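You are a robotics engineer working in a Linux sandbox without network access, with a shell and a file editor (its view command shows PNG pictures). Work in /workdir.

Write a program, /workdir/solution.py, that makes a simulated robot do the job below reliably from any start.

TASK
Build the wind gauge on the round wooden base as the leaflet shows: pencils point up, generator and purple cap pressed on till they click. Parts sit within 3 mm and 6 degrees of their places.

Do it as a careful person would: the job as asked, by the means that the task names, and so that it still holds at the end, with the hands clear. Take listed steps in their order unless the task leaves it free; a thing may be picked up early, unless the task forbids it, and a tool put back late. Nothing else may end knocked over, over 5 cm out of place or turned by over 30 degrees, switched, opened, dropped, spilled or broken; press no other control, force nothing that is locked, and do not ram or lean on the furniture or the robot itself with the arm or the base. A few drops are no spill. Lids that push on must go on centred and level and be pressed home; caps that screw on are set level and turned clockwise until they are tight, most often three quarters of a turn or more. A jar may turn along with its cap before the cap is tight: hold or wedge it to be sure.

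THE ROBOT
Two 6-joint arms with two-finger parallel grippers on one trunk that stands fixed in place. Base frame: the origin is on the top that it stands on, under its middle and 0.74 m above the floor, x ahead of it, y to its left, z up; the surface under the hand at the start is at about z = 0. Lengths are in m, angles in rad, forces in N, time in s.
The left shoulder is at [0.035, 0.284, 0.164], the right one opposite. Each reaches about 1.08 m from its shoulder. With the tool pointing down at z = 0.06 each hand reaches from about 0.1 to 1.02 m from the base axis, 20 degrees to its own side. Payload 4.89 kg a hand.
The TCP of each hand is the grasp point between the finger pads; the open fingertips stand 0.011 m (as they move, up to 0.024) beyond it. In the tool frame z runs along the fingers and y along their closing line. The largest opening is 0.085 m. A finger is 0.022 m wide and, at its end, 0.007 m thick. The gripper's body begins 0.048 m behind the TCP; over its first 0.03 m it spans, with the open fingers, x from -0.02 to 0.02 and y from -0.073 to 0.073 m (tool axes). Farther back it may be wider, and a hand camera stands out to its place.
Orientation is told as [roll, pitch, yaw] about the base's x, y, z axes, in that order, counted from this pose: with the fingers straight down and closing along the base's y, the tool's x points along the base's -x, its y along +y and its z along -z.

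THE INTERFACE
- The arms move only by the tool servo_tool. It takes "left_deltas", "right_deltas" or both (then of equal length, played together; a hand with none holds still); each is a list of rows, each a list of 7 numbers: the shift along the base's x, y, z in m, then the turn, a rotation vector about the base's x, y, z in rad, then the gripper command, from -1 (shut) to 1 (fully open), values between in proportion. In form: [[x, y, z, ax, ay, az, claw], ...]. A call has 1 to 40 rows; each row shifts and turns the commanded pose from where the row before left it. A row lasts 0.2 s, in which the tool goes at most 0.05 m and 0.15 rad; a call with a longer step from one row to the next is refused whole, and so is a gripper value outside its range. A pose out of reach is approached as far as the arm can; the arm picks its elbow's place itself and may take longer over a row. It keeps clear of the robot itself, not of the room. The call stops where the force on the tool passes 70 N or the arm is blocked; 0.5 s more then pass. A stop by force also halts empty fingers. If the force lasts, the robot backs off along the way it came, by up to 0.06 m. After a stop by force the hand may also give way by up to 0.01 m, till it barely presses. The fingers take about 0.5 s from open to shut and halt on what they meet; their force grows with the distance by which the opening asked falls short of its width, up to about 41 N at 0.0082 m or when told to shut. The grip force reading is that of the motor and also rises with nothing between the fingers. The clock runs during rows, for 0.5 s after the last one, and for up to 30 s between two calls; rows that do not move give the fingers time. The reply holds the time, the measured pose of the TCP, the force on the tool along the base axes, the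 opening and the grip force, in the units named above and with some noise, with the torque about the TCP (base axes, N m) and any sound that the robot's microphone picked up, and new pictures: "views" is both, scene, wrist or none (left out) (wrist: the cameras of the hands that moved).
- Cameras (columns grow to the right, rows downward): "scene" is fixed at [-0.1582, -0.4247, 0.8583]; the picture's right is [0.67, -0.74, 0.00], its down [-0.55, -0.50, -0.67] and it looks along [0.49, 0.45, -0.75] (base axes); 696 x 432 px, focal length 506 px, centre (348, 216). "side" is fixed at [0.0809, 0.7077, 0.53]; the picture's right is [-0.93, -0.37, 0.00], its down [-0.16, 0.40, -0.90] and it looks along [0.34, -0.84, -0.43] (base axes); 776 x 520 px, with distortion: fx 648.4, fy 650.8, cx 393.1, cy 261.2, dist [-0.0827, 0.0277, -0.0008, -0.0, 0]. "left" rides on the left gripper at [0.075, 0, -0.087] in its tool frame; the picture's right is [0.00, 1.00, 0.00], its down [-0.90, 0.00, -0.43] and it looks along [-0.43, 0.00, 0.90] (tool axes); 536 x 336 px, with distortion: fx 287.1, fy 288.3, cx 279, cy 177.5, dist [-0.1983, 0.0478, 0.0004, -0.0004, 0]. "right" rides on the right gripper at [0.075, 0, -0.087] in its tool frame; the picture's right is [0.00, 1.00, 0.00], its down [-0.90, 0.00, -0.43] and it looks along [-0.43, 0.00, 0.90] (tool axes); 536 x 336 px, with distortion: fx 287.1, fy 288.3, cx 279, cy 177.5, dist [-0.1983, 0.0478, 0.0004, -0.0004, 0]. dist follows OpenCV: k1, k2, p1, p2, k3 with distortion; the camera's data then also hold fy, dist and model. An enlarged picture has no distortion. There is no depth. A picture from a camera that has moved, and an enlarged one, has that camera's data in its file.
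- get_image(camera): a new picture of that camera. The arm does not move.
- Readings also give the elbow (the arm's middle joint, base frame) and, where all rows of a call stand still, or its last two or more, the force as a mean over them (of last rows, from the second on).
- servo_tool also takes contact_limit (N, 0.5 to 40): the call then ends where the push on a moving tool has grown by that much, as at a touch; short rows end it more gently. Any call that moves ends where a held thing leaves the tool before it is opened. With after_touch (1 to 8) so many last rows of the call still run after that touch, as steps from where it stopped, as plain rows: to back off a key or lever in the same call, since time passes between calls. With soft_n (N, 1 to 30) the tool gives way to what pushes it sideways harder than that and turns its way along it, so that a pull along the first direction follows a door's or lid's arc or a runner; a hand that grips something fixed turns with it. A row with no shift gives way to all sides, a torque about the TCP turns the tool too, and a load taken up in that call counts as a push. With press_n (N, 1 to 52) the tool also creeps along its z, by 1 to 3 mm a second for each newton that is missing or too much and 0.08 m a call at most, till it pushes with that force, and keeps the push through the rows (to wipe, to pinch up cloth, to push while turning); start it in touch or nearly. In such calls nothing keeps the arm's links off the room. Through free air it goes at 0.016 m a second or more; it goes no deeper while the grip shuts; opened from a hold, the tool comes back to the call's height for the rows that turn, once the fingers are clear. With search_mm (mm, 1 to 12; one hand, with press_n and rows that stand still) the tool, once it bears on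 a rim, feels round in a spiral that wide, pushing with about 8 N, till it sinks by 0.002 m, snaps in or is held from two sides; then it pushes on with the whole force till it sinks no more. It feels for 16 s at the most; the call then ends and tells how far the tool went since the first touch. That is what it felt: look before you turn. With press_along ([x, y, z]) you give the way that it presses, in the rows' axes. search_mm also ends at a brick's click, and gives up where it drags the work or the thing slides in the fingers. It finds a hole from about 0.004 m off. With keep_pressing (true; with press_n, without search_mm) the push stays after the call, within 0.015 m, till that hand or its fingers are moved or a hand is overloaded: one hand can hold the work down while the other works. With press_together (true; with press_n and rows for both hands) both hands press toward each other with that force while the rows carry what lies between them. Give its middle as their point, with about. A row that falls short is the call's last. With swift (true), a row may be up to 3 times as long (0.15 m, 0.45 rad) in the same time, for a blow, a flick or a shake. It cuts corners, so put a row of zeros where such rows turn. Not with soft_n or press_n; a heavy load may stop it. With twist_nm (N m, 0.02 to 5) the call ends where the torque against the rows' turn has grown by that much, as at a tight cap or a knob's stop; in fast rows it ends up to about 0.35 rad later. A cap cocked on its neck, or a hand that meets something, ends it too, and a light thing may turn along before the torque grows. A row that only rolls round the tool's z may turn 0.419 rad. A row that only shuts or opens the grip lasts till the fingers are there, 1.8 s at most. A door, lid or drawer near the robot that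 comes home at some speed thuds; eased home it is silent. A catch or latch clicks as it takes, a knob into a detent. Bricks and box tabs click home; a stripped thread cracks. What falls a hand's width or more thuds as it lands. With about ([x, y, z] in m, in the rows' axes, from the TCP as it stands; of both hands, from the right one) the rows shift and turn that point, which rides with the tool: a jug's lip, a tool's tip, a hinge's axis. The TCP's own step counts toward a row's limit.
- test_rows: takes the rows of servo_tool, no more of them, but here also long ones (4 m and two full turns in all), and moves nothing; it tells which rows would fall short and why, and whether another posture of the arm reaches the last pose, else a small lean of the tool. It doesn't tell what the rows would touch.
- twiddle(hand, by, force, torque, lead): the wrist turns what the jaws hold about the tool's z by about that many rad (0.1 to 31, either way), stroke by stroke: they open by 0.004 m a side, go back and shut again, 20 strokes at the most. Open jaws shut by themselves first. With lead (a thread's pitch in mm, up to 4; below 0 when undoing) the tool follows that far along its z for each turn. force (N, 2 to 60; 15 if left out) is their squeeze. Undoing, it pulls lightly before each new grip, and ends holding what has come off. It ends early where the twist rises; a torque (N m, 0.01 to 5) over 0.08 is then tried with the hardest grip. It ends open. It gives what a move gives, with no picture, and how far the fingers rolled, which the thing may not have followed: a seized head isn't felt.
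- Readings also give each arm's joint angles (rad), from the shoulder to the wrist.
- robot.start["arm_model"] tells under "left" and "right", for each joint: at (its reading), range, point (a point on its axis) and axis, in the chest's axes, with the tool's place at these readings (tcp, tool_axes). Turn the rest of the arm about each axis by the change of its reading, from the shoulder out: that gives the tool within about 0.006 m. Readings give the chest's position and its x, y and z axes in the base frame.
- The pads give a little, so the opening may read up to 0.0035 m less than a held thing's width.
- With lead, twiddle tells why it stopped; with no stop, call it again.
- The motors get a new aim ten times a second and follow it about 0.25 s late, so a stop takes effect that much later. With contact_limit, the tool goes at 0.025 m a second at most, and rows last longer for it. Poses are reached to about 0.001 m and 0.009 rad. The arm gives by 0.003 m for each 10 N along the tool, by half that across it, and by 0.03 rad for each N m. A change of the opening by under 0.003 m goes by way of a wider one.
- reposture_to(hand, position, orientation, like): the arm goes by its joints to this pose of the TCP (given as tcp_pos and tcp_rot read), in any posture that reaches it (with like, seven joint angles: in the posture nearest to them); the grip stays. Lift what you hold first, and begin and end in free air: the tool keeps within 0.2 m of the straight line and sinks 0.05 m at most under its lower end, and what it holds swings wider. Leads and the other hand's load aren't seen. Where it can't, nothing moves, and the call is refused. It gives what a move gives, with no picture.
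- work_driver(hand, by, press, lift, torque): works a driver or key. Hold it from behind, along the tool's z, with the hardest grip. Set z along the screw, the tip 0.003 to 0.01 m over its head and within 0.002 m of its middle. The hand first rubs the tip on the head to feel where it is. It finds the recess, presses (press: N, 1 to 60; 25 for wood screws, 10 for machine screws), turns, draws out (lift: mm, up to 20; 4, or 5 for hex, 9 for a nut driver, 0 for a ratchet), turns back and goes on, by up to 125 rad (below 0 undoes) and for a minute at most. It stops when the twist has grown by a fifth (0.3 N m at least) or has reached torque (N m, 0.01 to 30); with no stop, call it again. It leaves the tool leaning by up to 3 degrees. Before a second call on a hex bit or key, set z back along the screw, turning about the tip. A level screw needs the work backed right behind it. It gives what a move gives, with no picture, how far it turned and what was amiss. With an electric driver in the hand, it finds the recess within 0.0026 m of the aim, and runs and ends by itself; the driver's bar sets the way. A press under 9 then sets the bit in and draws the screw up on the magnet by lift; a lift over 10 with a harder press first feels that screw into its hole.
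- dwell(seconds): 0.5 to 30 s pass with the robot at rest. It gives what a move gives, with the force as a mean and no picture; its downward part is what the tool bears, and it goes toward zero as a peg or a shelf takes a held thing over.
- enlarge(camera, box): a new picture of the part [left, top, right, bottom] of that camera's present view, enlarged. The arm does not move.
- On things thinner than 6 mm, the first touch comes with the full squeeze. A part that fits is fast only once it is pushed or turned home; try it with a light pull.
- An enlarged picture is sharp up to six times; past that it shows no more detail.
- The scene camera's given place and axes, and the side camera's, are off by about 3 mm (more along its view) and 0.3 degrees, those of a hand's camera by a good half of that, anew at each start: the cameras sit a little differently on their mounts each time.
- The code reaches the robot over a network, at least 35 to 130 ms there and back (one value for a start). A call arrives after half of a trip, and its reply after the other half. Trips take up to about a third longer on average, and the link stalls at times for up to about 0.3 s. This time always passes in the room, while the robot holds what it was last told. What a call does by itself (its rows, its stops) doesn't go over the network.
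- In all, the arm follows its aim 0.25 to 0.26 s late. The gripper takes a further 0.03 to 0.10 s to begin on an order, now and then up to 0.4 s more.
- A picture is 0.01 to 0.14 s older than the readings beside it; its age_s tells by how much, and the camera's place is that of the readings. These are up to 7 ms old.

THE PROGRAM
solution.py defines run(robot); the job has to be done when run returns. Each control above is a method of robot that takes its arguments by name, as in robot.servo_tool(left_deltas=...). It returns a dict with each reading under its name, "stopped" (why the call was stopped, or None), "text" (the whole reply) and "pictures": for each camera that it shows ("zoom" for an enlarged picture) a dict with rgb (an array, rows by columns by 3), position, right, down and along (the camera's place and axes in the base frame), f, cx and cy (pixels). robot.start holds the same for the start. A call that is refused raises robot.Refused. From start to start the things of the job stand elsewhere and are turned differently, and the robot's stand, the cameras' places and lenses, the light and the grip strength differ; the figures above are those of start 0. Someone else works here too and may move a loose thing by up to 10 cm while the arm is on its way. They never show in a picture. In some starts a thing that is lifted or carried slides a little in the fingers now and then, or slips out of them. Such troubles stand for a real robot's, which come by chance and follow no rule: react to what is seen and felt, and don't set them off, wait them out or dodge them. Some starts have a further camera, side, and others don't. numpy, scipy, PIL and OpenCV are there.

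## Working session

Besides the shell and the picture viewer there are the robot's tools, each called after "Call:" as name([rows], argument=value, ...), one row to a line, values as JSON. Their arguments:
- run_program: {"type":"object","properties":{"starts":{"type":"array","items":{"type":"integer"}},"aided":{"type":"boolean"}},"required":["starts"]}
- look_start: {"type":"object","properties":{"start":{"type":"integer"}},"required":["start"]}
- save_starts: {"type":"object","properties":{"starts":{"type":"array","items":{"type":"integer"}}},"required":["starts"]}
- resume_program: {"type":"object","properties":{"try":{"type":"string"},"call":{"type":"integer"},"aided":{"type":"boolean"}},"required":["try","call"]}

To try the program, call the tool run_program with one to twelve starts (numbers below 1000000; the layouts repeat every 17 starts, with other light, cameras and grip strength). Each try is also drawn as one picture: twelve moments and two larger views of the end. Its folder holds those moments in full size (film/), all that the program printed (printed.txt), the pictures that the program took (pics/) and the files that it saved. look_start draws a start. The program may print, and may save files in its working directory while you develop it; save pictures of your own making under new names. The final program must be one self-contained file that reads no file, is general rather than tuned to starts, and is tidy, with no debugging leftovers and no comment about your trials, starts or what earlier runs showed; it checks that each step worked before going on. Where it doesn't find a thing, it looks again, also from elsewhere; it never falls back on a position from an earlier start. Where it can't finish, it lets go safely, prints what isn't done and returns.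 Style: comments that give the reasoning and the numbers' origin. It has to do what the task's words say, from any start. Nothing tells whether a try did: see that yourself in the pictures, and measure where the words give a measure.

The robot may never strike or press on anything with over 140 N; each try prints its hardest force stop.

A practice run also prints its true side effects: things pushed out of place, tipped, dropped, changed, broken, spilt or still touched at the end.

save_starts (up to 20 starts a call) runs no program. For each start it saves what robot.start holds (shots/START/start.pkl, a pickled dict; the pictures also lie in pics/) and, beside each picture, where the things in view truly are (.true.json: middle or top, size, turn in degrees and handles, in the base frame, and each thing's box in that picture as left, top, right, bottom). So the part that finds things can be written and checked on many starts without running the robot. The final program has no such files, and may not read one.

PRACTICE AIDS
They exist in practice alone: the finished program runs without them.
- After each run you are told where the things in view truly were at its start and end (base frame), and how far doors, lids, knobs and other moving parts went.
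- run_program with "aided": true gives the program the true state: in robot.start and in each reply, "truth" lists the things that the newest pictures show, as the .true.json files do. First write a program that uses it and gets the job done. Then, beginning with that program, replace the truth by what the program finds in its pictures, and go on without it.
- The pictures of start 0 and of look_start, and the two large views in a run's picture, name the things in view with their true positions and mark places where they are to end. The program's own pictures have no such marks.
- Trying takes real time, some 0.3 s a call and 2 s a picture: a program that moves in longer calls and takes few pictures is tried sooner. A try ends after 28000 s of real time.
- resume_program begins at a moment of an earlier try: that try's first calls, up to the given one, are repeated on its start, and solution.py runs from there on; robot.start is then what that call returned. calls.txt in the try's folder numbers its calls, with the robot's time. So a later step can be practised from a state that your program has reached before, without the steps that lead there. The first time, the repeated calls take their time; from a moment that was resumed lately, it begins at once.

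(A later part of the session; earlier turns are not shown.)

```bash
cd /workdir && cat src/46_finding.py src/48_room.py
```

```text
# --------------------------------------------------------------------------------------------
# Finding things in pictures

def lens_pixels(lens, local):
    """Where points, given in a camera's axes, fall in its plain picture."""
    flat = local[..., :2] / np.maximum(local[..., 2:], 0.01)
    squares = np.minimum(np.sum(flat ** 2, -1, keepdims=True), 2)
    k1, k2 = lens.get("dist", (0, 0))[:2]
    return (lens["cx"], lens["cy"]) + lens["f"] * flat * (1 + k1 * squares + k2 * squares ** 2)


def ring_mean(image, inner, outer):
    """The image's mean over a ring round each cell; the radii are in cells."""
    radii = np.hypot(*np.ogrid[-outer:outer + 1, -outer:outer + 1])
    ring = (radii >= inner) & (radii <= outer)
    return cv2.filter2D(np.float32(image), -1, ring / ring.sum(), borderType=cv2.BORDER_CONSTANT)


def base_sightings(pictures):
    """Spots that look like the base from above, a wooden disc with blue on it; likeliest first."""
    cell = 3 * MM
    x, y = np.mgrid[0:0.68:cell, -0.8:0.8:cell]
    grid, total = np.dstack([x, y, np.full_like(x, 0.024)]), 0
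    for picture in pictures:
        pixels = lens_pixels(picture, carry(inverse(camera_frame(picture)), grid))
        seen = np.all((pixels > 0) & (pixels < picture["rgb"].shape[1::-1]), -1)
        if seen.any():
            rgb = sample(np.float32(picture["rgb"]), pixels)
            warmth = (rgb[..., 0] - rgb[..., 2]) / (rgb.sum(-1) + 30)
            warmth -= np.median(warmth[seen])  # most of the bench is grey or white
            wood, blue = seen & (warmth > 0.08) & (warmth < 0.4), seen & (warmth < -0.12)
            light = rgb.sum(-1) * seen
            contrast = (ring_mean(light * wood, 0, 19) / (ring_mean(wood, 0, 19) + 0.01)
                        / (ring_mean(light, 24, 30) / (ring_mean(seen, 24, 30) + 0.01) + 1))
            signs = (ring_mean(wood | blue, 0, 19) - ring_mean(wood | blue | ~seen, 24, 30),
                     ring_mean(wood, 0, 20), ring_mean(blue, 6, 17) / 0.08, (contrast - 0.9) / 0.3)
            total += np.prod(np.clip(signs, 0, 1), 0)
    peaks = (total == cv2.dilate(total, np.ones((31, 31)))) & (total > 0.1)
    return grid[peaks][np.argsort(-total[peaks])] * (1, 1, 0)


def leaflet_sighting(view, foot):
    """The sheet's pose from the foot at which it is brightest against all round it, and a score up to 1."""
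    rim = np.array([(0, *pair) for along in np.linspace(-0.9, 0.9, 12) for end in (-1, 1)
                    for pair in ((along, end), (end, along))])
    shifts = np.mgrid[0.145:0.2:0.003, -0.15:0.15:0.004, :1].reshape(3, -1).T
    light, found = view.rgb.sum(2), []
    for yaw in np.arange(-8, 9) * DEG:
        pose = turn(Z, yaw) @ SHEET[0]
        inside, outside = (sample(light, view.project(foot + shifts[:, None] + carry(pose, points))[0])
                           for points in (rim * SHEET[1] + side * np.trunc(rim) for side in (-3 * MM, 3 * MM)))
        scores = np.clip(10 * (inside - outside) / (inside + 30), -1, 1).mean(1)
        found.append((scores.max(), shift(*shifts[scores.argmax()]) @ pose))
    return max(found, key=lambda entry: entry[0])


@lru_cache(None)
def aspects(kind):
    """How a part looks from all round, in steps of 15 degrees.

    Each aspect is the turn that takes the way to the eye to z, the length of the edges that
    show, and some of their points (counted from the part's middle) and tangents.
    """
    shape, found = kind.shape, []
    for tilt in range(0, 91 if kind.reversible else 181, 15):
        count = max(1, round(24 * np.sin(tilt * DEG) / kind.sides))
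        for bearing in np.arange(count) * 360 / kind.sides / count:
            rotation = swing(slanted(tilt, bearing), Z)[:3, :3]
            points, _, tangents = shape.edges(shape.middle + 0.3 * rotation[2])
            kept = distinct(points @ rotation[:2].T, tangents @ rotation[:2].T, 3 * MM)
            some = kept[np.linspace(0, len(kept) - 1, 90).astype(int)]
            found.append((rotation, len(kept), points[some] - shape.middle, tangents[some]))
    return found


def slant(rotations):
    """By how much a part's axis misses being upright or level, as it is when it rests on the flat."""
    tilts = np.arccos(np.clip(rotations[..., 2, 2], -1, 1))
    return tilts - np.round(tilts / (np.pi / 2)) * np.pi / 2


def guesses(kind, view, spot, count=5):
    """The poses, unlike each other, in which a part lying near a spot matches a picture best."""
    radius = length(kind.shape.half)
    reach = max(0.85 * radius, 14 * MM)
    cut = Cutout(view, spot, 1.15 * radius + reach, reach / 19)
    way = unit(view.eye - spot)
    spins = swing(Z, way)[:3, :3] @ Rotation.from_rotvec(np.arange(48)[:, None] * 7.5 * DEG * Z).as_matrix()
    found = []
    for rotation, size, *vectors in aspects(kind):
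        rotations = spins @ rotation
        resting = np.abs(slant(rotations)) < 10 * DEG  # these are set straight, and preferred
        rotations = Rotation.from_rotvec(unit(np.cross(rotations[:, :, 2], Z)) * (
            slant(rotations) * resting)[:, None]).as_matrix() @ rotations
        edges, tangents = (each @ rotations.transpose(0, 2, 1) for each in vectors)
        middles = spot - way * np.min(kind.shape.hull @ rotations[:, 2].T, 0)[:, None] / way[2]
        scores = cut.scores(cut.template(edges + middles[:, None], tangents), reach)
        merits = (scores.max((1, 2)) - 0.15) * size ** 0.3 * (1 + 0.1 * resting)
        found += zip(merits, rotations, middles, scores)
    poses = []
    for _, rotation, middle, scores in sorted(found, key=lambda entry: -entry[0])[:400]:
        pose = frame(rotation, middle + cut.best_shift(scores)) @ shift(*-kind.shape.middle)
        if all(apart(kind, pose, known) > 0.3 * radius for known in poses):
            poses.append(pose)
            if len(poses) == count:
                break
    return poses


def apart(kind, pose, other_pose):
    """How far the corners of a part lie from each other in two poses."""
    corners = Thing(kind, other_pose).corners()
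    return length(Thing(kind, kind.aligned(pose, other_pose)).corners() - corners).mean()


def faces_shown(thing, view, blockers):
    """The pixels of the faces that a thing turns to a camera, and the share of them that shows."""
    points = thing.points() + 0.3 * MM * thing.normals()
    points = points[np.sum(unit(view.eye - points) * thing.normals(), 1) > 0.35][::4]
    points = points[in_sight(points, view.eye, (), [thing])]
    shown = view.shows(points, blockers)
    return view.project(points[shown])[0], shown.mean()


def likeness(thing, view, blockers):
    """How well a picture bears out a thing's edges and its colour; NaN if too little of it shows."""
    pixels, share = faces_shown(thing, view, blockers)
    borne = support(thing.shape, thing.pose, [view.only(thing.colours)], blockers, thing.colour in GREYS)[0]
    if share < 0.5 or len(borne) < 8:
        return np.nan
    return borne.mean() * min(sample(np.float32(view.tinted(thing.colours)), pixels[None]).mean() / 0.6, 1)


def recognise(kind, colour, views, spot, world, likely=()):
    """The part near a spot, in the pose that explains the pictures best.

    The first picture is searched, and the second too if it is enlarged; the likely poses are
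    tried as well. The evidence counts the edge points that are borne out, less a share of all.
    """
    views = [view.only([colour, *kind.trimmings]) for view in views]
    blockers = world.near(spot, 0.1)

    def weighed(pose, seen_in):
        part = Thing(kind, pose, colour, loose=True)
        buried = np.mean(part.points()[:, 2] < world.floor(part.points()) - 3 * MM)
        part.evidence = np.sum(np.concatenate(support(kind.shape, pose, seen_in, blockers, colour in GREYS)) - 0.35 - buried)
        return part

    seat = world.open_seat
    if seat and seat.colour == colour and length(np.cross(unit(views[0].eye - spot), seat.middle - spot)) < seat.radius:
        likely = [*likely, seat.pose]  # a part that slips on its way in often drops home
    reach = 4 * MM if len(views) == 1 else 14 * MM
    found = [weighed(fit(kind.shape, pose, views, reach, stiffness((4 * MM, 4 * MM, MM), 0.05), blockers), views)
             for pose in likely]
    for view in views[:1] + [view for view in views[1:2] if view.focal > 400]:
        # One picture hardly tells the distance: take it that the part lies on the ground...
        ground = world.ground(view.eye, spot)
        alike = [each for each in blockers if each.colour in shades(colour) and each.kind is not BASE]
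        rest = view.within(~view.silhouette(alike, 0))
        parts = [weighed(fit(kind.shape, pose, [view], 5 * MM, stiffness((0.01, 0.01, MM), 0.15), blockers), [view])
                 for pose in guesses(kind, rest, ground)]
        for rank, part in enumerate(sorted(parts, key=lambda part: -part.evidence)[:3]):
            if len(views) == 1 or part.evidence < 10:
                found += [weighed(part.pose, views)] if rank == 0 else []
                break
            # ...unless the others show it further along the line of sight.
            sight = swing(Z, view.eye - part.middle)[:3, :3]
            pose = nudge(kind.shape, part.pose, views, 24 * MM, stiffness((MM, MM, 0.01), 1, sight), blockers)
            found.append(weighed(fit(kind.shape, pose, views, 4 * MM, stiffness(0.005, 0.2), blockers), views))
    return max(found, key=lambda part: part.evidence)


def strays(view, world):
    """What a wide picture shows beyond the known things, as (spot, the colours it may have)."""
    rows, columns = view.rgb.shape[:2]
    pixels = np.moveaxis(np.mgrid[1:rows + 2:3, 1:columns + 2:3][::-1], 0, -1)
    ground, scale = view.on_level(pixels, MAT_TOP), view.focal / view.eye[2]

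    def fine(mask):
        return np.kron(mask, np.ones((3, 3), bool))[:rows, :columns]

    free = np.all(np.abs(ground - world.foot) < (0.31, 0.48, 1), -1) & (view.rays(pixels)[..., 2] < -0.4)
    free[free] = view.shows(ground[free]) & (Boxes(world.furniture()).free_share(ground[free], view.eye) == 1)
    free = ~grown(~fine(free), 6)
    rims = [np.abs(world.off_mat(view.on_level(pixels, level))) < 3 * MM for level in (0, MAT_TOP / 2, MAT_TOP)]
    rim, masks = grown(fine(np.any(rims, 0)), 2), {}
    # What has fallen on the base is more vivid than its wood, or paler.
    base, *things = *world.things, Thing(SOCKETS, world.things[0].pose)
    on_base = view.silhouette([base], 3 * MM)
    wood = view.hsv[on_base & view.tinted(["wood"]), 1]
    vividness = view.hsv[..., 1] - (np.median(wood) if len(wood) else 0.4)
    pale = ~grown(~on_base, 8 * MM * scale) & ~grown(vividness > -0.2, 1.5 * MM * scale)

    def unexplained(colour):
        known = [thing for thing in things if set(thing.colours) & set(shades(colour))]
        return free & ~view.silhouette(known, 3 * MM) & ~(on_base & (vividness < 0.15) & ("wood" in shades(colour)))

    for colour in [colour for colour in KIT if colour not in GREYS]:
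        masks[colour,] = view.tinted([colour]) & unexplained(colour)
    masks["yellow",] &= ~rim  # the mat lies on a wooden board
    # Elsewhere the grey parts show by their edges, which are sharper than those of shadows.
    sharp, soft = (length(np.dstack(relative_slopes(cv2.GaussianBlur(view.without_lines(scale), (0, 0), blur))))
                   for blur in (0.8, 3))
    explained = view.silhouette(world.things, 3 * MM) | grown(np.any(list(masks.values()), 0), 3) | rim
    masks[GREYS] = ((sharp - 1.2 * soft > 0.03) & ~explained | pale) & unexplained(GREYS[0])
    found = []
    for colours, mask in masks.items():
        spread = 0.35 * length(KIT[colours[0]][0].shape.half) * scale
        area = cv2.GaussianBlur(np.float32(mask), (0, 0), spread) * 2 * np.pi * (spread / scale) ** 2
        least = 70e-6 if colours == GREYS else 35e-6  # a third of what the faintest part gives
        peaks = (area > least) & (area == cv2.dilate(area, np.ones((int(3 * spread),) * 2)))
        spots = view.on_level(np.argwhere(peaks)[np.argsort(-area[peaks]), ::-1], MAT_TOP + 8 * MM)
        found += [(spot, colours) for spot in spots]
    return found


# --------------------------------------------------------------------------------------------
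# The room

MAT_TOP = 0.012


def block(x0, x1, y0, y1, z0, z1):
    """A box along the axes, as the pose of its middle and its half sizes."""
    return (shift((x0 + x1) / 2, (y0 + y1) / 2, (z0 + z1) / 2),
            np.array([x1 - x0, y1 - y0, z1 - z0]) / 2)


# The robot's camera mast, in the base frame; measured in the fixed cameras' pictures.
MAST = [block(-0.08, 0.08, -0.045, 0.045, 0, 0.12), block(-0.22, -0.08, -0.08, 0.08, 0.74, 0.92),
        (shift(-0.08, 0, 0.44) @ turn(Y, -13 * DEG), np.array([0.025, 0.025, 0.36]))]

# The mat and the furniture, from the foot of the tower; measured likewise.
MAT = block(-0.14, 0.15, -0.333, 0.327, 0, MAT_TOP)
FURNITURE = [block(0.055, 0.5, -1, 1, 0.645, 0.9),          # shelf with its lamp
             block(0.07, 0.5, -0.76, -0.69, 0.59, 0.7),     # its brackets
             block(0.07, 0.5, 0.69, 0.74, 0.59, 0.7),
             block(0.4, 0.6, -1, 1, -1, 1),                 # back wall
             block(-1, 1, -1, -0.745, -1, 1),               # side wall
             block(-0.145, 0.205, -0.74, -0.465, 0, 0.09),  # bin
             block(-0.155, 0.07, 0.347, 0.74, 0, 0.03),     # tray
             block(-0.13, 0.05, 0.42, 0.72, 0, 0.06),       # the cloths in it
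             block(0.17, 0.4, 0.45, 0.74, 0, 0.08),         # goggles
             block(0.2, 0.4, -0.74, -0.55, 0, 0.025)]       # calculator

# The leaflet is an A3 sheet that leans back by 30 degrees, here from the bench under its lower
# edge. From the sheet's middle, the box that holds it and its prop, with 3 to 4 mm to spare.
SHEET = shift(z=0.006) @ turn(Y, 30 * DEG) @ shift(z=0.1485), np.array([0, 0.21, 0.1485])
LEAFLET = shift(0.08), SHEET[1] + (0.083, 0.004, 0.004)

# Until they have been measured: where the leaflet may stand, and where parts may be.
ANY_LEAFLET = shift(0.15) @ SHEET[0] @ LEAFLET[0], LEAFLET[1] + (0, 0.13, 0.01)
ANY_PARTS = [block(-0.15, 0.2, -0.37, 0.37, 0, 0.076), block(-0.075, 0.055, 0.105, 0.125, 0, 0.1)]


class Boxes:
    """Obstacles as boxes."""

    def __init__(self, boxes):
        self.unplace = np.array([inverse(pose) for pose, _ in boxes])
        self.halves = np.array([half for _, half in boxes])

    def offsets(self, points):
        """The points as seen from each box."""
        return (np.reshape(points, (-1, 3)) @ self.unplace[:, :3, :3].reshape(-1, 3).T
                ).reshape(*np.shape(points)[:-1], len(self.halves), 3) + self.unplace[:, :3, 3]

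    def distance(self, points):
        return box_distance(self.offsets(points), self.halves).min(-1)

    def free_share(self, starts, ends):
        """What share of each straight way lies before the first box."""
        offsets = self.offsets(starts)
        enter, leave = box_crossing(offsets, self.offsets(ends) - offsets, self.halves)
        return np.where(enter < leave, enter, 1).min(-1, initial=1)


class World:
    """What is known of the bench."""

    def __init__(self):
        self.things = []
        self.foot = None     # of the tower, on the bench
        self.leaflet = ANY_LEAFLET
        self.unseen = ANY_PARTS
        self.last_seen = {}  # for each colour, where a part of it went missing
        self.open_seat = None  # the part that is due, as it will sit

    def furnish(self, base):
        """Enter the tower's base and the fixtures, which are fixed on the mat round it."""
        self.foot = base.pose[:3, 3] * (1, 1, 0)
        places = [(kind, x, y) for kind, y in ((HOLDER, 0.115), (PEG, 0.17)) for x in (-0.065, -0.01, 0.045)]
        places += [(STAND, -0.008, -0.112 - 0.058 * i) for i in range(4)]
        self.things = [base, Thing(STOPS, base.pose)] + [
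            Thing(kind, shift(*self.foot) @ shift(x, y, MAT_TOP)) for kind, x, y in places]
        # Until a look shows otherwise, each holder counts as having its pencil.
        self.things += [Thing(PENCIL, thing.pose, loose=True) for thing in self.things if thing.kind is HOLDER]

    def loose(self, colour=None):
        return [thing for thing in self.things if thing.loose and colour in (None, thing.colour)]

    def forget(self, part):
        self.things.remove(part)
        self.last_seen[part.colour] = part.middle

    def shortage(self, colour):
        """How many of the kit's parts of a colour are not accounted for."""
        return KIT[colour][1] - sum(thing.colour == colour for thing in self.things)

    def near(self, spot, radius, without=()):
        return [thing for thing in self.things
                if thing not in without and length(thing.middle - spot) < radius + thing.radius]

    def mat(self):
        return shift(*self.foot) @ MAT[0], MAT[1]

    def furniture(self):
        return MAST + [(shift(*self.foot) @ pose, half) for pose, half in (*FURNITURE, self.leaflet)]

    def boxes(self, without=()):
        return (self.furniture() + [(shift(*self.foot) @ pose, half) for pose, half in self.unseen]
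                + [thing.box() for thing in self.things if thing not in without])

    def work_area(self):
        """Spots all over the mat and the free bench round it."""
        spots = self.foot + np.mgrid[-0.24:0.21:0.03, -0.375:0.39:0.03, :1].reshape(3, -1).T
        spots[:, 2] = self.heights(spots)
        return spots[spots[:, 2] <= MAT_TOP + MM]

    def free_spots(self):
        """The spots on the mat that have room round them."""
        spots = self.work_area()
        return spots[(Boxes(self.boxes()).distance(spots + 0.01 * Z) > 0.025) & (self.off_mat(spots) < -0.04)]

    def heights(self, spots):
        """The height of the bench, or of the mat or the low furniture on it, under the spots."""
        ground = np.reshape(spots, (-1, 3)) * (1, 1, 0)
        boxes = Boxes([*self.furniture(), (self.mat()[0], MAT[1] + (2 * MM, 2 * MM, 0))])
        return 0.4 * (1 - boxes.free_share(ground + 0.4 * Z, ground))

    def floor(self, spots):
        """The height of the mat or the bench alone under the spots."""
        return MAT_TOP * (self.off_mat(spots) < 0)

    def ground(self, eye, spot):
        """Where the line of sight through a spot meets the floor, or else the tower."""
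        points = np.linspace(eye, eye + (spot - eye) * (self.floor(spot) - eye[2]) / (spot - eye)[2], 300)
        hits = np.arange(300) == 299
        for thing in self.things:
            if not thing.loose and length((thing.pose[:3, 3] - self.foot)[:2]) < 0.05:
                hits |= thing.shape.holds(carry(inverse(thing.pose), points))
        return points[np.argmax(hits)]

    def off_mat(self, spots):
        return box_distance((spots - self.foot - MAT[0][:3, 3])[..., :2], MAT[1][:2])

    def meeting_spots(self):
        """Places where a part may change hands: low over the mat, so that a slip does no harm."""
        spots = self.foot + np.array([(x, y, 0.13) for x in (-0.06, 0.0, 0.06)
                                      for y in (-0.26, -0.2, -0.14, 0.14, 0.2, 0.26)])
        return spots[np.argsort(np.abs(spots[:, 1]))[:12]]

    def points_near(self, spot, without=()):
        """Points on all that a hand at the spot might touch; they lie closest under the fingers."""
        ground = np.concatenate([
            np.mgrid[-reach:reach:step, -reach:reach:step, :1].reshape(3, -1).T
            for reach, step in ((0.05, 1.5 * MM), (0.2, 6 * MM))]) + spot
        ground[:, 2] = self.heights(ground)
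        points = np.concatenate([ground] + [thing.points() for thing in self.near(spot, 0.2, without)])
        # Hands come from above, so the highest points matter most: keep one for each cell.
        points = points[np.argsort(-points[:, 2])]
        cells = np.round(points / (1.5 * MM, 1.5 * MM, 4 * MM)).astype(int) @ (1 << 40, 1 << 20, 1)
        return points[np.unique(cells, return_index=True)[1]]
```

```bash
cd /workdir && cat src/50_rig.py
```

```text
# --------------------------------------------------------------------------------------------
# Moving the arms

def other(hand):
    return HANDS[hand == "left"]


def line(start, end, step=0.01):
    """Poses along the straight way from start to end, without the start."""
    way = difference(start, end)
    count = int(np.ceil(max(length(way[:3]) / step, length(way[3:]) / (4 * step), 1e-6)))
    return [moved(start, way * i / count) for i in range(1, count + 1)]


def sweep(start, end):
    """Postures on the straight way between two."""
    return np.linspace(start, end, int(effort(end - start) / 0.018) + 2)


def effort(changes):
    """Roughly how far the hand goes for changes of the joints: each counts by its lever."""
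    return length(changes * np.array([0.6, 0.6, 0.5, 0.3, 0.25, 0.1]))


class Rig:
    """Both arms with their readings, their paths through the room and their cameras."""
    MARGIN = 0.02  # kept on the way, since the arms lag and cut corners
    LEAST = 0.004  # kept where they stop
    IDLE_OPENING = 0.044  # the widest that the balls round a hand take in

    def __init__(self, robot, world):
        self.robot, self.world, self.reading = robot, world, robot.start
        self.arms = {hand: Arm(robot.start, hand) for hand in HANDS}
        self.claws = dict.fromkeys(HANDS, 2 * self.IDLE_OPENING / FULL_OPENING - 1)
        self.loads = dict.fromkeys(HANDS)  # (thing, its pose in the tool frame)
        self.mounts = {hand: inverse(self.pose(hand)) @ camera_frame(robot.start["pictures"][hand])
                       for hand in HANDS}
        self.mount_errors = {hand: np.eye(4) for hand in HANDS}
        self.clicks = 0  # heard so far
        self.tried = {hand: [] for hand in HANDS}  # the postures planned for the present step so far
        self.random = np.random.default_rng(0)

    # Readings

    def pose(self, hand):
        axes = Rotation.from_euler("xyz", self.reading[hand + "_tcp_rot"]).as_matrix()
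        return frame(axes @ TOOL_DOWN, self.reading[hand + "_tcp_pos"])

    def posture(self, hand):
        return np.delete(self.reading[hand + "_joint angles"], 2)

    def opening(self, hand):
        return self.reading[hand + "_opening"]

    def outline(self, hand):
        """What of an arm can hide things: its hand's pose and opening, and the balls round its links."""
        centres, radii = self.arms[hand].balls(self.posture(hand))
        return self.pose(hand), self.opening(hand), centres[0, Arm.LINKS], radii[Arm.LINKS]

    def listen(self, reply):
        self.clicks += "snap" in str(reply.get("heard"))
        return reply

    def note(self, reading):
        """Keep a reading; what the hands hold goes along with them."""
        self.reading = self.listen(reading)
        for hand, load in self.loads.items():
            if load:
                load[0].pose = self.pose(hand) @ load[1]

    def rest(self):
        self.note(self.robot.dwell(seconds=0.5))

    def check_load(self, hand):
        """Fingers that come to the opening asked of them have lost their part."""
        empty = self.opening(hand) < (self.claws[hand] + 1) / 2 * FULL_OPENING + 1.5 * MM
        if self.loads[hand] and (empty or "left the tool" in str(self.reading.get("stopped"))):
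            (part, _), self.loads[hand] = self.loads[hand], None
            if not self.loads[other(hand)]:
                self.world.forget(part)
            self.set_fingers(hand, min(self.opening(hand) + 0.014, self.IDLE_OPENING))  # it may still lie between them
            raise Setback(f"the {part.kind.name} slipped out of the {hand} hand")

    # Plain moves

    def play(self, hand, poses, pause=0, **options):
        """Take a hand through the poses, a row for each. Tells why it stopped early, if it did."""
        poses = [self.pose(hand), *poses]
        steps = [difference(*pair) for pair in zip(poses, poses[1:])] + [np.zeros(6)] * pause
        rows = [[*map(float, step), self.claws[hand]] for step in steps]
        for first in range(0, len(rows), 40):
            self.note(self.robot.servo_tool(**{hand + "_deltas": rows[first:first + 40]}, **options))
            self.check_load(hand)
            if self.reading["stopped"] or "out of reach" in self.reading["text"]:
                return self.reading["stopped"] or "out of reach"
        return None

    def glide(self, hand, pose, step=0.01, wait=0, **options):
        """A straight move, by so much a row, after some rows at rest.

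        With soft_n the arm lands within 0.3 mm, against 1 mm without; at 30 N it never gives way.
        """
        now = self.pose(hand)
        return self.play(hand, [now] * wait + line(now, pose, step), pause=1, soft_n=30, **options)

    def feel_to(self, hand, pose, step=0.004, wait=0):
        """A slow straight move that ends at a touch. Tells whether it got there."""
        return not self.glide(hand, pose, step, wait, contact_limit=5)

    def trim(self, hand, pose, way, point, tolerance):
        """Bring a hand onto the line through a pose, until a point that rides with it is within tolerance.

        Rows that press land within 0.1 mm sideways; at 1 N the hand creeps on by 0.3 mm a row.
        """
        for _ in range(3):
            now = self.pose(hand)
            miss = carry(now @ inverse(pose), point) - point
            if length(np.cross(miss, way)) < tolerance and length(difference(now, pose)[3:]) < 0.6 * DEG:
                break
            self.play(hand, line(now, moved(pose, way * (miss @ way))), pause=1,
                      press_n=1, press_along=list(map(float, way)))

    def press(self, hand, way, force, most):
        """Push along a way with a force until the hand sinks no more, or has sunk by the most."""
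        start, sunk = self.pose(hand)[:3, 3], [-1.0, 0.0]
        while sunk[-2] + 0.3 * MM < sunk[-1] < most:
            # The rows move a little, for only then does a call end at a slip.
            poses = [moved(self.pose(hand), way * row * 0.1 * MM) for row in range(1, 7)]
            stopped = self.play(hand, poses, press_n=force, press_along=list(map(float, way)))
            sunk.append(most if stopped else (self.pose(hand)[:3, 3] - start) @ way)

    def withdraw(self, hand, way, least=0.02):
        """Move straight along a way, at least so far, until the arm is in the clear."""
        poses = [moved(self.pose(hand), way * (least + more)) for more in np.arange(8) * 0.015]
        gaps = self.clearance(hand, self.arms[hand].joints(poses), self.obstacles(), self.posture(other(hand)))
        return self.glide(hand, poses[np.argmax(np.minimum(gaps, 3 * self.LEAST))])

    def order_fingers(self, hand, opening):
        """Set the opening that the next rows ask for."""
        self.claws[hand] = float(np.clip(2 * opening / FULL_OPENING - 1, -1, 1))

    def set_fingers(self, hand, opening):
        self.order_fingers(hand, opening)
        self.play(hand, [], pause=3)

    def squeeze(self, hand, width):
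        """Close on a part of that width; from 16 mm on, that is with the full force.

        Fingers that were told to shut would, after a slip, snap onto what the part was to go over.
        """
        self.set_fingers(hand, width / 2 if width > 6 * MM else 0)

    # Clearance

    def balls(self, hand, postures):
        """The balls round an arm and round what it holds."""
        centres, radii = self.arms[hand].bulk(postures)
        if not self.loads[hand]:
            return centres, radii
        thing, held = self.loads[hand]
        middles = self.arms[hand].tool(postures) @ np.r_[carry(held, thing.shape.middle), 1]
        return (np.concatenate([centres, middles[:, None, :3]], 1),
                np.r_[radii, length(thing.shape.half)])

    def obstacles(self, without=()):
        held = [load[0] for load in self.loads.values() if load]
        return Boxes(self.world.boxes([*held, *without]))

    def clearance(self, hand, postures, obstacles, beside=None, at_work=False):
        """For each posture, the least gap to the room, the arm itself and the other arm.

        Unless postures of the other arm are given beside, only its base counts. A hand at work
        is checked against the room more finely elsewhere.
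        """
        postures = np.reshape(postures, (-1, 6))
        gaps = np.full(len(postures), -1.0)
        valid = ~np.isnan(postures[:, 0])
        if valid.any():
            centres, radii = self.balls(hand, postures[valid])
            bare = len(Arm.BULK)
            own = self.arms[hand].own_clearance(centres[:, :bare], radii[:bare])
            # The shoulder has no choice but to swing a few millimetres over the bench's things.
            far, reach = centres[:, Arm.COLUMN.stop:], radii[Arm.COLUMN.stop:]
            room = np.minimum(obstacles.distance(far), far[..., 2] - MAT_TOP) - reach
            room[:, :Arm.SHOULDER_BALLS] += 2 * self.MARGIN
            if at_work:
                room = room[:, :bare + Arm.HAND.start - Arm.COLUMN.stop]
            near, sizes = self.balls(other(hand), self.posture(other(hand)) if beside is None else beside)
            part = Arm.COLUMN if beside is None else slice(None)
            between = ball_gap((centres, radii), pooled(near[:, part], sizes[part]))
            gaps[valid] = np.min([own, room.min(1), between], 0)
        return gaps

    def standoffs(self, hand, ways, obstacles):
        """For each way, given as poses back from a hold: the first that is in the clear, and a cost."""
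        postures = self.arms[hand].joints(ways).reshape(*ways.shape[:2], 6)
        costs, found = self.strain(hand, postures[:, 0]), np.full(len(ways), -1)
        least = self.clearance(hand, postures[:, 0], obstacles, at_work=True)
        for index in range(1, ways.shape[1]):
            smooth = np.abs(postures[:, index] - postures[:, 0]).max(1) < 1
            open_ = np.flatnonzero((found < 0) & (least > self.LEAST) & smooth)
            found[open_[self.clearance(hand, postures[open_, index], obstacles) > 2 * self.LEAST]] = index - 1
        return found, np.where(found >= 0, costs + 0.1 * found + 0.008 / np.maximum(least, 1e-6), np.inf)

    def strain(self, hand, postures):
        """A cost that grows as the joints near their limits, or a posture that has been tried already."""
        spare = np.minimum(postures - Arm.LIMITS[:, 0], Arm.LIMITS[:, 1] - postures)
        alike = sum(np.exp(-(effort(postures - tried) / 0.25) ** 2) for tried in self.tried[hand])
        return np.nan_to_num(np.sum(0.02 / (spare + 0.01), -1) + 1.5 * alike, nan=np.inf)

    def mark_tried(self, hand, pose):
        self.tried[hand].append(self.arms[hand].joints(pose)[0])

    def sight_gap(self, hand, postures, sights, part=slice(None)):
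        """For each posture, how far an arm keeps from the lines of sight (eye, spot)."""
        if not len(sights):
            return np.ones(len(postures))
        points = np.concatenate([np.linspace(eye, spot, 10)[2:] for eye, spot in sights])
        centres, radii = self.arms[hand].balls(postures)
        return ball_gap((centres[:, part], radii[part]), (points[None], np.zeros(len(points))))

    # Paths

    def route(self, hand, start, goal, beside, margin):
        """A clear path as a list of postures, or None. Trees of paths grow from both ends till they meet."""
        arm, obstacles, ends = self.arms[hand], self.obstacles(), np.array([start, goal])
        if self.clearance(hand, goal, obstacles, beside, at_work=True)[0] < 0:
            return None
        gaps = self.clearance(hand, ends, obstacles, beside)

        def advance(origin, target):
            """How far the straight way is clear. A tight end may be left or neared by degrees."""
            postures = sweep(origin, target)
            needed = np.min(gaps - 0.002 + 0.1 * effort(postures[:, None] - ends), 1, initial=margin)
            for first in range(1, len(postures), 16):
                some = slice(first, first + 16)
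                blocked = self.clearance(hand, postures[some], obstacles, beside) < needed[some]
                if blocked.any():
                    return postures[max(first + np.argmax(blocked) - 2, 0)]
            return target

        def grow(tree, target):
            path = tree[np.argmin(effort([path[-1] for path in tree] - target))]
            tree.append([*path, advance(path[-1], target)])
            return tree[-1]

        # The first targets are the other end and the ends lifted; then chance takes over.
        tools, trees = arm.tool(ends), ([[start]], [[goal]])
        targets = np.concatenate([ends[::-1]] + [arm.joints(lifted) for rise in (0.04, 0.1, 0.18)
                                                 for lifted in (shift(z=rise) @ tools, tools @ shift(z=-rise))])
        for count in range(400 if margin < self.MARGIN else 100):
            mine, theirs = trees[count % 2], trees[1 - count % 2]
            target = targets[count] if count < len(targets) else np.nan * start
            if np.isnan(target).any():
                target = self.random.normal(mine[self.random.integers(len(mine))][-1], 0.4)
            paths = [grow(mine, np.clip(target, *(Arm.LIMITS + (0.1, -0.1)).T))]
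            paths.insert(1 - count % 2, grow(theirs, paths[0][-1]))
            if paths[0][-1] is paths[1][-1]:
                path, short = paths[0] + paths[1][-2::-1], [start]
                while path:  # skip the stops that aren't needed
                    skip = next((i for i in range(len(path) - 1, 0, -1) if advance(short[-1], path[i]) is path[i]), 0)
                    short, path = [*short, path[skip]], path[skip + 1:]
                return short
        return None

    def follow(self, hand, path):
        """Drive along a path of postures, at up to 0.03 m and 0.12 rad a row."""
        arm, poses = self.arms[hand], []
        for start, end in zip(path, path[1:]):
            fine = arm.tool(np.linspace(start, end, 41))
            steps = np.array([difference(*pair) for pair in zip(fine, fine[1:])])
            rows = np.r_[0, np.cumsum(np.max([length(steps[:, :3]) / 0.03, length(steps[:, 3:]) / 0.12,
                                              np.full(40, np.abs(end - start).max() / 40 / 0.13)], 0))]
            # Two rows at rest in each corner let the lagging arm catch up.
            marks = np.r_[np.linspace(0, rows[-1], int(rows[-1]) + 2)[1:], rows[-1], rows[-1]]
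            shares = np.interp(marks, rows, np.linspace(0, 1, 41))
            poses += list(arm.tool(start + shares[:, None] * (end - start)))
        stopped = self.play(hand, poses)
        miss = difference(self.pose(hand), poses[-1])
        if length(miss[:3]) > 0.012 or length(miss[3:]) > 0.06:
            raise Setback(f"the {hand} arm fell short of its goal: {stopped}")

    def retreats(self, hand, now):
        """Postures with the hand well above the bench and pointing down, nearest to a given one first."""
        bends = (-0.6, 1.85), (-0.6, 2.25), (-0.3, 1.85), (-0.3, 2.25), (0, 1.6), (0, 1.95), (0.3, 1.3), (0.3, 1.6)
        postures = np.array([(pan * DEG, lift, elbow, lift + elbow, np.pi / 2, now[5])
                             for pan in range(-120, 76, 15) for lift, elbow in bends])
        gaps = self.clearance(hand, postures, self.obstacles())
        order = np.argsort(effort(postures - now) - 5 * np.minimum(gaps, 0.06))
        return postures[order[gaps[order] > self.MARGIN]]

    def aside(self, hand, busy, sights=()):
        """A posture that leaves room for the other arm's postures and its lines of sight, or None."""
        postures = np.r_[[self.posture(hand)], self.retreats(hand, self.posture(hand))]
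        gaps = ball_gap(self.balls(hand, postures), pooled(*self.balls(other(hand), busy)))
        in_sight = self.sight_gap(hand, postures, sights) < 0.005
        for fit in (gaps > 1.5 * self.MARGIN) & ~in_sight, gaps > 1.5 * self.MARGIN, gaps > self.LEAST:
            if fit.any():
                return postures[np.argmax(fit)]
        return None

    def travel(self, goals, still=None):
        """Take both arms to their goal postures, one after the other. Tells whether there is a way."""
        orders = [[(hand, goals[hand]) for hand in order] for order in (list(goals), list(goals)[::-1])]
        for (first, goal), then in list(orders):  # or one steps back while the other passes
            step_back = self.aside(first, sweep(self.posture(then[0]), then[1])[::4])
            if step_back is not None and first != still:
                orders.append([(first, step_back), then, (first, goal)])
        for margin, order in itertools.product((self.MARGIN, 2 * self.LEAST), orders):
            now, paths = {hand: self.posture(hand) for hand in HANDS}, []
            for hand, goal in order:
                if np.abs(goal - now[hand]).max() > 0.004:
                    paths.append((hand, self.route(hand, now[hand], goal, now[other(hand)], margin)))
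                    if paths[-1][1] is None:
                        break
                    now[hand] = goal
            else:
                for hand, path in paths:
                    self.follow(hand, path)
                return True
        return False

    def try_to_go(self, hand, pose, later):
        """Take a hand to a pose, with the other arm out of the way of that and of the later poses."""
        postures = self.arms[hand].joints([pose, *later])
        aside = None if np.isnan(postures).any() else self.aside(other(hand), postures)
        return aside is not None and self.travel({other(hand): aside, hand: postures[0]})

    def go(self, hand, pose, later=()):
        if not self.try_to_go(hand, pose, later):
            raise Setback(f"there is no clear way for the {hand} hand")

    def make_room(self, hand, postures):
        """Take the other arm aside, should it be in the way of an arm's postures."""
        idle = other(hand)
        if not self.clearance(idle, self.posture(idle), self.obstacles(), postures)[0] > self.LEAST:
            aside = self.aside(idle, postures)
            if aside is None or not self.travel({idle: aside, hand: self.posture(hand)}, hand):
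                raise Setback(f"the {idle} arm cannot make room")

    # Cameras

    def aim(self, hand, spot, way, distance, roll):
        """The tool pose whose camera sees the spot from that way, above the open fingers' tips."""
        sight = self.mounts[hand][:3, :3] @ unit([0, -0.22, 1])
        axes = swing(-Z, -way) @ turn(Z, roll) @ swing(TOOL_DOWN @ sight, -Z) @ frame(TOOL_DOWN)
        return shift(*(spot + distance * way)) @ axes @ shift(*-self.mounts[hand][:3, 3])

    def snap(self, hand, points=None):
        """An enlarged picture that takes in the points as far as the camera sees them, or all it sees."""
        lens = self.robot.start["pictures"][hand]
        low, high = np.zeros(2), np.array(lens["rgb"].shape[1::-1])
        if points is not None:
            pixels = lens_pixels(lens, carry(inverse(self.pose(hand) @ self.mounts[hand]), points))
            first, last = np.clip([pixels.min(0), pixels.max(0)], 0, high)
            half = np.maximum((last - first) / 2, high / 12)  # six times is the sharpest
            middle = np.clip((first + last) / 2, half, high - half)
            low, high = middle - half, middle + half
        reply = self.listen(self.robot.enlarge(camera=hand, box=[round(v) for v in (*low, *high)]))
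        return View(reply["pictures"]["zoom"], hand, self.mounts[hand], self.mount_errors[hand], list(map(self.outline, HANDS)))
```

```bash
cd /workdir && cat src/55_grips.py
```

```text
# --------------------------------------------------------------------------------------------
# Planning grips

TIP_GAP = 1.2 * MM  # left ahead of the fingertips; the arms stop within half of that
# How wide the fingers open on each side, what they keep from other things sideways, and its cost.
ALLOWANCES = ((4 * MM, 3 * MM, 0.0), (2 * MM, 1.2 * MM, 1.5))
STANDOFFS = np.array([0.04, 0.06, 0.09, 0.13])


@lru_cache(None)
def swept_boxes(shut, open_):
    """The lower and upper corners of boxes that hold the hand at two openings and between."""
    middles, halves = np.moveaxis([gripper_boxes(shut), gripper_boxes(open_)], 1, 0)
    return (middles - halves).min(0), (middles + halves).max(0)


def room_ahead(points, shut, open_, margin):
    """How far along its z a tool can come before it meets one of the points, given in its axes."""
    low, high = swept_boxes(shut, open_)
    x, y = points[:, 0], np.abs(points[:, 1])
    near = (x > low[:, 0].min() - margin) & (x < high[:, 0].max() + margin) & (y < high[:, 1].max() + margin)
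    x, y, z = x[near], y[near], points[near, 2]
    return min(z.min(initial=1.0, where=(x > x0 - margin) & (x < x1 + margin) & (y > y0 - margin) & (y < y1 + margin)) - z1
               for (x0, y0, _), (x1, y1, z1) in zip(low, high)) - TIP_GAP


class Grip:
    """A line along which a hand comes at a pinch. Its depth is the TCP's place on that line."""

    def __init__(self, kind, pinch, axes, offset):
        self.kind, self.pinch, self.width = kind, pinch, pinch.width
        self.axes, self.line = axes, axes @ shift(offset)
        spots = carry(inverse(self.line) @ pinch.pose, pinch.spots)
        self.spots = spots[np.abs(spots[:, 0]) < 10.5 * MM, ::2] - (0, tip_reach(self.width))
        # At least 8 mm of the pad lies on the part, to allow for a slide; over 25 gains nothing.
        first, last = self.spots[:, 1].min(initial=1), self.spots[:, 1].max(initial=-1)
        self.ideal = np.clip(last + 0.5 * MM, first + 8 * MM, first + 25 * MM)
        self.least_cost = self.cost(self.ideal)

    def cost(self, depth):
        """Grows as the pads' hold gets shorter, shallower or less central."""
        held = self.spots[self.spots[:, 1] < depth]
        if len(held) < 2:
            return np.inf
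        extent = length(np.ptp(held, axis=0))
        bite = min(depth - held[:, 1].min(), 11 * MM - np.abs(held[:, 0]).min() - MM)  # from the pad's tip or side
        if extent < 3 * MM or bite < 2.5 * MM:
            return np.inf
        return (self.pinch.cost + (6 * MM / extent) ** 2 + (3.5 * MM / bite) ** 2
                + (held[:, 0].mean() / (10 * MM)) ** 2)

    @cached_property
    def deepest(self):
        """The best depth that the part itself leaves room for."""
        points = carry(inverse(self.line), self.kind.shape.points)
        return min(self.ideal, room_ahead(points, self.width + 3 * MM, self.width + 8 * MM, 1 * MM))


@lru_cache(None)
def grips_of(kind):
    """The grips on a part, in steps of 15 degrees round each pinch and of 4 mm across it."""
    grips = []
    for pinch, tilt, side in itertools.product(kind.pinches, np.arange(-165, 181, 15) * DEG, (0, np.pi)):
        mirrored = kind.sides % 2 == 0 and abs(pinch.pose[2, 1]) < 0.5 and not pinch.pose[:2, 3].any()
        if tilt >= 0 or not mirrored:  # else half a turn of the part gives the same grip
            axes = pinch.pose @ turn(Y, tilt) @ turn(Z, side)
            grips += [Grip(kind, pinch, axes, offset) for offset in np.arange(-8, 9) * 4 * MM]
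    return [grip for grip in grips if grip.least_cost < 6]


@dataclass
class Hold:
    """A hand on a part at a site: the part's pose, turned to suit the grip, and the way in."""
    hand: str
    grip: Grip
    part: np.ndarray
    depth: float
    gap: float
    standoff: float
    cost: float

    @property
    def in_part(self):
        return self.grip.line @ shift(z=self.depth)

    @property
    def tool(self):
        return self.part @ self.in_part

    @property
    def opening(self):
        return self.grip.width + 2 * self.gap


class Site:
    """A part's pose among its surroundings; tells how a hand can get at it there."""

    def __init__(self, rig, part, pose, lean_cost):
        self.rig, self.lean_cost = rig, lean_cost
        if part.kind.sides == ROUND and abs(pose[2, 2]) < 0.99:  # one pinch of a lying part is level
            pose = pose @ turn(Z, heading(pose[2, :2]))
        self.poses = pose @ part.kind.symmetries
        self.points = rig.world.points_near(carry(pose, part.shape.middle), [part])
        self.obstacles = rig.obstacles([part])
        self.known = {}

    def leans(self, grip):
        """For each of the part's like poses, what the tool's lean from the vertical costs."""
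        angles = np.arccos(np.clip(-self.poses[:, 2, :3] @ grip.axes[:3, 2], -1, 1))
        return np.where(angles < 92 * DEG, self.lean_cost * (angles / (45 * DEG)) ** 2, np.inf)

    def reaches(self, hand, grip):
        """The like poses at which the arm can take the grip, as (cost, pose, standoff), best first."""
        key = hand, id(grip.axes)
            leans = self.leans(grip)
            poses, leans = self.poses[np.isfinite(leans)], leans[np.isfinite(leans)]
            tools = poses @ grip.line @ shift(z=grip.ideal)
            ways = np.array([[tool @ shift(z=-back) for back in (0, *STANDOFFS)] for tool in tools])
            found = zip(leans, poses, *self.rig.standoffs(hand, ways, self.obstacles))
            self.known[key] = sorted(((lean + cost, pose, STANDOFFS[index]) for lean, pose, index, cost in found
                                      if np.isfinite(cost)), key=lambda reach: reach[0])

    def holds(self, hand, grip):
        """The holds with that grip, each as deep as the surroundings allow."""
        key = hand, grip
            self.known[key], best = [], np.inf
            for cost, pose, standoff in self.reaches(hand, grip):
                if cost + grip.cost(grip.deepest) >= best:
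                    break
                points = carry(inverse(pose @ grip.line), self.points)
                for gap, margin, extra in ALLOWANCES:
                    depth = min(grip.deepest, room_ahead(points, grip.width, grip.width + 2 * gap, margin))
                    if cost + extra + grip.cost(depth) < best:
                        best = cost + extra + grip.cost(depth)
                        self.known[key].append(Hold(hand, grip, pose, depth, gap, standoff, cost + extra))


def best_holds(kind, sites, hand, count, limit=np.inf):
    """The cheapest ways for a hand to have a part in one grip at all the sites.

    Each is its cost and a hold for each site.
    """
    found, bounds = [], []
    for grip in grips_of(kind):
        bounds.append((grip.least_cost + sum(site.leans(grip).min() for site in sites), grip))
    for bound, grip in sorted(bounds, key=lambda entry: entry[0]):
        if bound >= (found[count - 1][0] if len(found) >= count else limit):
            break
        if all(site.reaches(hand, grip) for site in sites) and np.isfinite(grip.cost(grip.deepest)):
            choices = []
            for holds in itertools.product(*(site.holds(hand, grip) for site in sites)):
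                depth = min(hold.depth for hold in holds)
                choices.append((grip.cost(depth) + sum(hold.cost for hold in holds),
                                [replace(hold, depth=depth) for hold in holds]))
            found += [choice for choice in sorted(choices, key=lambda choice: choice[0])[:1] if choice[0] < limit]
            found.sort(key=lambda choice: choice[0])
    return found[:count]


def passes(coming, staying):
    """Whether one hand can come to its hold on a part, or leave it, while the other has its own."""
    points = carry(inverse(coming.in_part) @ staying.in_part, gripper_points(staying.grip.width))
    return room_ahead(points, coming.grip.width, coming.opening, 4 * MM) > 3 * MM


def meeting(rig, part, giver, taker):
    """Where in the air two holds can be had at once, as (cost, giver, taker), or None."""
    towards = giver.in_part[:3, 2] + taker.in_part[:3, 2] + 0.01 * Z
    hanging = swing(towards, -Z) @ shift(*-(giver.in_part[:3, 3] + taker.in_part[:3, 3]) / 2)
    poses = np.array([shift(*spot) @ turn(Z, yaw) @ hanging
                      for spot in rig.world.meeting_spots() for yaw in np.arange(18) * 20 * DEG])
    obstacles, costs, reaches = rig.obstacles([part]), np.zeros(len(poses)), []
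    for hold in giver, taker:
        ways = poses[:, None] @ hold.in_part @ np.array([shift(z=-back) for back in (0, 0.1)])
        postures = rig.arms[hold.hand].joints(ways).reshape(len(poses), 2, 6)
        costs += rig.strain(hold.hand, postures[:, 0]) + 0 * postures[:, 1, 0]
        reaches.append(postures)
    for index in np.argsort(costs)[:np.isfinite(costs).sum()][:12]:
        gives, takes = (postures[index] for postures in reaches)
        gaps = [rig.clearance(giver.hand, gives, obstacles, takes[1]),
                rig.clearance(taker.hand, takes, obstacles, gives[1])]
        if np.concatenate(gaps).min() > 2 * rig.LEAST:
            return costs[index], *(replace(hold, part=poses[index], standoff=0.1) for hold in (giver, taker))
    return None


def plan_grips(rig, part, seat):
    """The holds that take a part to its seat: two of one hand, or two of each hand in turn."""
    here, there = Site(rig, part, part.pose, 0.5), Site(rig, part, seat, 2.0)
    plans = [plan for hand in HANDS for plan in best_holds(part.kind, [here, there], hand, 1, 12)]
    handover_cost = 4.0
    limit = min([cost for cost, _ in plans], default=np.inf) - handover_cost
    pairs = []
    for hand in HANDS if limit > 0 else ():
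        takes = best_holds(part.kind, [there], other(hand), 40, limit)
        gives = best_holds(part.kind, [here], hand, 120, limit) if takes else []
        pairs += [(first + second, give, take) for first, (give,) in gives for second, (take,) in takes]
    tries = 0
    for cost, give, take in sorted(pairs, key=lambda pair: pair[0]):
        if tries > 60 or cost + handover_cost > min([cost for cost, _ in plans], default=np.inf):
            break
        if passes(take, give) and passes(give, take):
            tries += 1
            found = meeting(rig, part, give, take)
            if found:
                plans.append((cost + handover_cost + found[0], [give, *found[1:], take]))
    return min(plans, key=lambda plan: plan[0], default=(np.inf, None))


def landing(part, held, opening):
    """How a held part is best laid down: a cost, and the tool's pose when it lies at the origin.

    It should come down low and level, so as not to topple, and as upright as may be.
    """
    middle = carry(held, part.shape.middle)
    points = np.r_[part.shape.hull @ held[:3, :3].T + middle, gripper_points(opening)]
    leans = np.arange(-54, 55, 3) * DEG
    tools = np.array([frame(TOOL_DOWN) @ turn(Y, lean) @ shift(*-middle) for lean in leans])
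    heights = -np.min(tools[:, 2, :3] @ points.T + tools[:, 2, 3:], 1)
    poses = tools @ held
    costs = 200 * heights + 8 * np.abs(slant(poses)) + leans ** 2
    if not part.kind.reversible:
        costs += 8 * np.maximum(-poses[:, 2, 2], 0)
    best = np.argmin(costs)
    return costs[best], shift(z=heights[best]) @ tools[best]


def plan_stopover(rig, part):
    """A good hold in which a part can be taken up to be laid down in the open, or None."""
    here = Site(rig, part, part.pose, 0.5)
    holds = [(cost + landing(part, inverse(hold.in_part), hold.grip.width)[0], hold)
             for hand in HANDS for cost, (hold,) in best_holds(part.kind, [here], hand, 200, 5)]
    return min(holds, key=lambda entry: entry[0], default=(0, None))[1]


# The shortest push takes a part clear of what it leans on, the longest out from before the leaflet.
PUSHES = 0.04, 0.06, 0.16, 0.24


def plan_push(rig, part, distance):
    """How shut fingers can push a part so far into the open: the hand, its first and last pose; or None."""
    world, points, obstacles = rig.world, part.points()[::3], rig.obstacles([part])
    around = world.points_near(part.middle, [part])

    def dislike(way):
        passed = points + np.linspace(0, 1, round(distance / 0.008) + 1)[1:, None, None] * way
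        blocked = passed[..., 2] < world.floor(passed) - MM
        for thing in world.near(part.middle + way / 2, distance / 2 + part.radius, [part]):
            blocked |= thing.shape.holds(carry(inverse(thing.pose), passed))
        # The mat's edge is in the way too: of fingers on the bench, and of a part that would tip over it.
        room = np.minimum(obstacles.distance(passed[-1]), np.abs(world.off_mat(passed[-1])))
        # Hands have little room beside the tower, and no part should stray far from the mat.
        astray = (10 * max(0.3 - length(part.middle + way - world.foot), 0)
                  + 200 * max(world.off_mat(part.middle + way) - 0.06, 0))
        return 6 * blocked.mean(1).sum() - 200 * np.minimum(room, 0.03).mean() + astray

    options = []
    for way in sorted((distance * slanted(90, bearing) for bearing in range(0, 360, 15)), key=dislike)[:12]:
        ahead, least = unit(way), dislike(way)
        along, across = (points - part.middle) @ ahead, (points - part.middle) @ np.cross(Z, ahead)
        for aside, roll in itertools.product(np.arange(-3, 4) * 4 * MM, np.arange(8) * 45 * DEG):
            # Shut, the fingers span 22 by 28 mm, and 14 mm at their very tips.
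            behind = along[np.abs(across - aside) < 0.017].min(initial=0) - 0.017
            start = (shift(*part.middle) @ turn(Z, heading(way)) @ shift(behind, aside)
                     @ frame(TOOL_DOWN) @ turn(Z, roll))
            start = start @ shift(z=min(room_ahead(carry(inverse(start), around - gone * ahead), 0, 0, 2 * MM)
                                        for gone in np.arange(0, distance + 0.04, 0.015)))
            bites = np.where(np.abs(across - aside) < 6 * MM, points[:, 2] - start[2, 3] + tip_reach(0), 0)
            for hand in HANDS if bites.max() > 3 * MM else ():
                end = moved(start, way + ahead * (along[bites > 2 * MM].min() - behind - 0.009))
                ways = np.array([[each @ shift(z=-back) for back in (0, *STANDOFFS)] for each in (start, end)])
                cost = least + 4 * MM / bites.max() + abs(aside) / 0.01 + rig.standoffs(hand, ways, obstacles)[1].mean()
                options += [(cost, hand, start, end)] if cost < 12 else []
    return min(options, key=lambda option: option[0])[1:] if options else None
```

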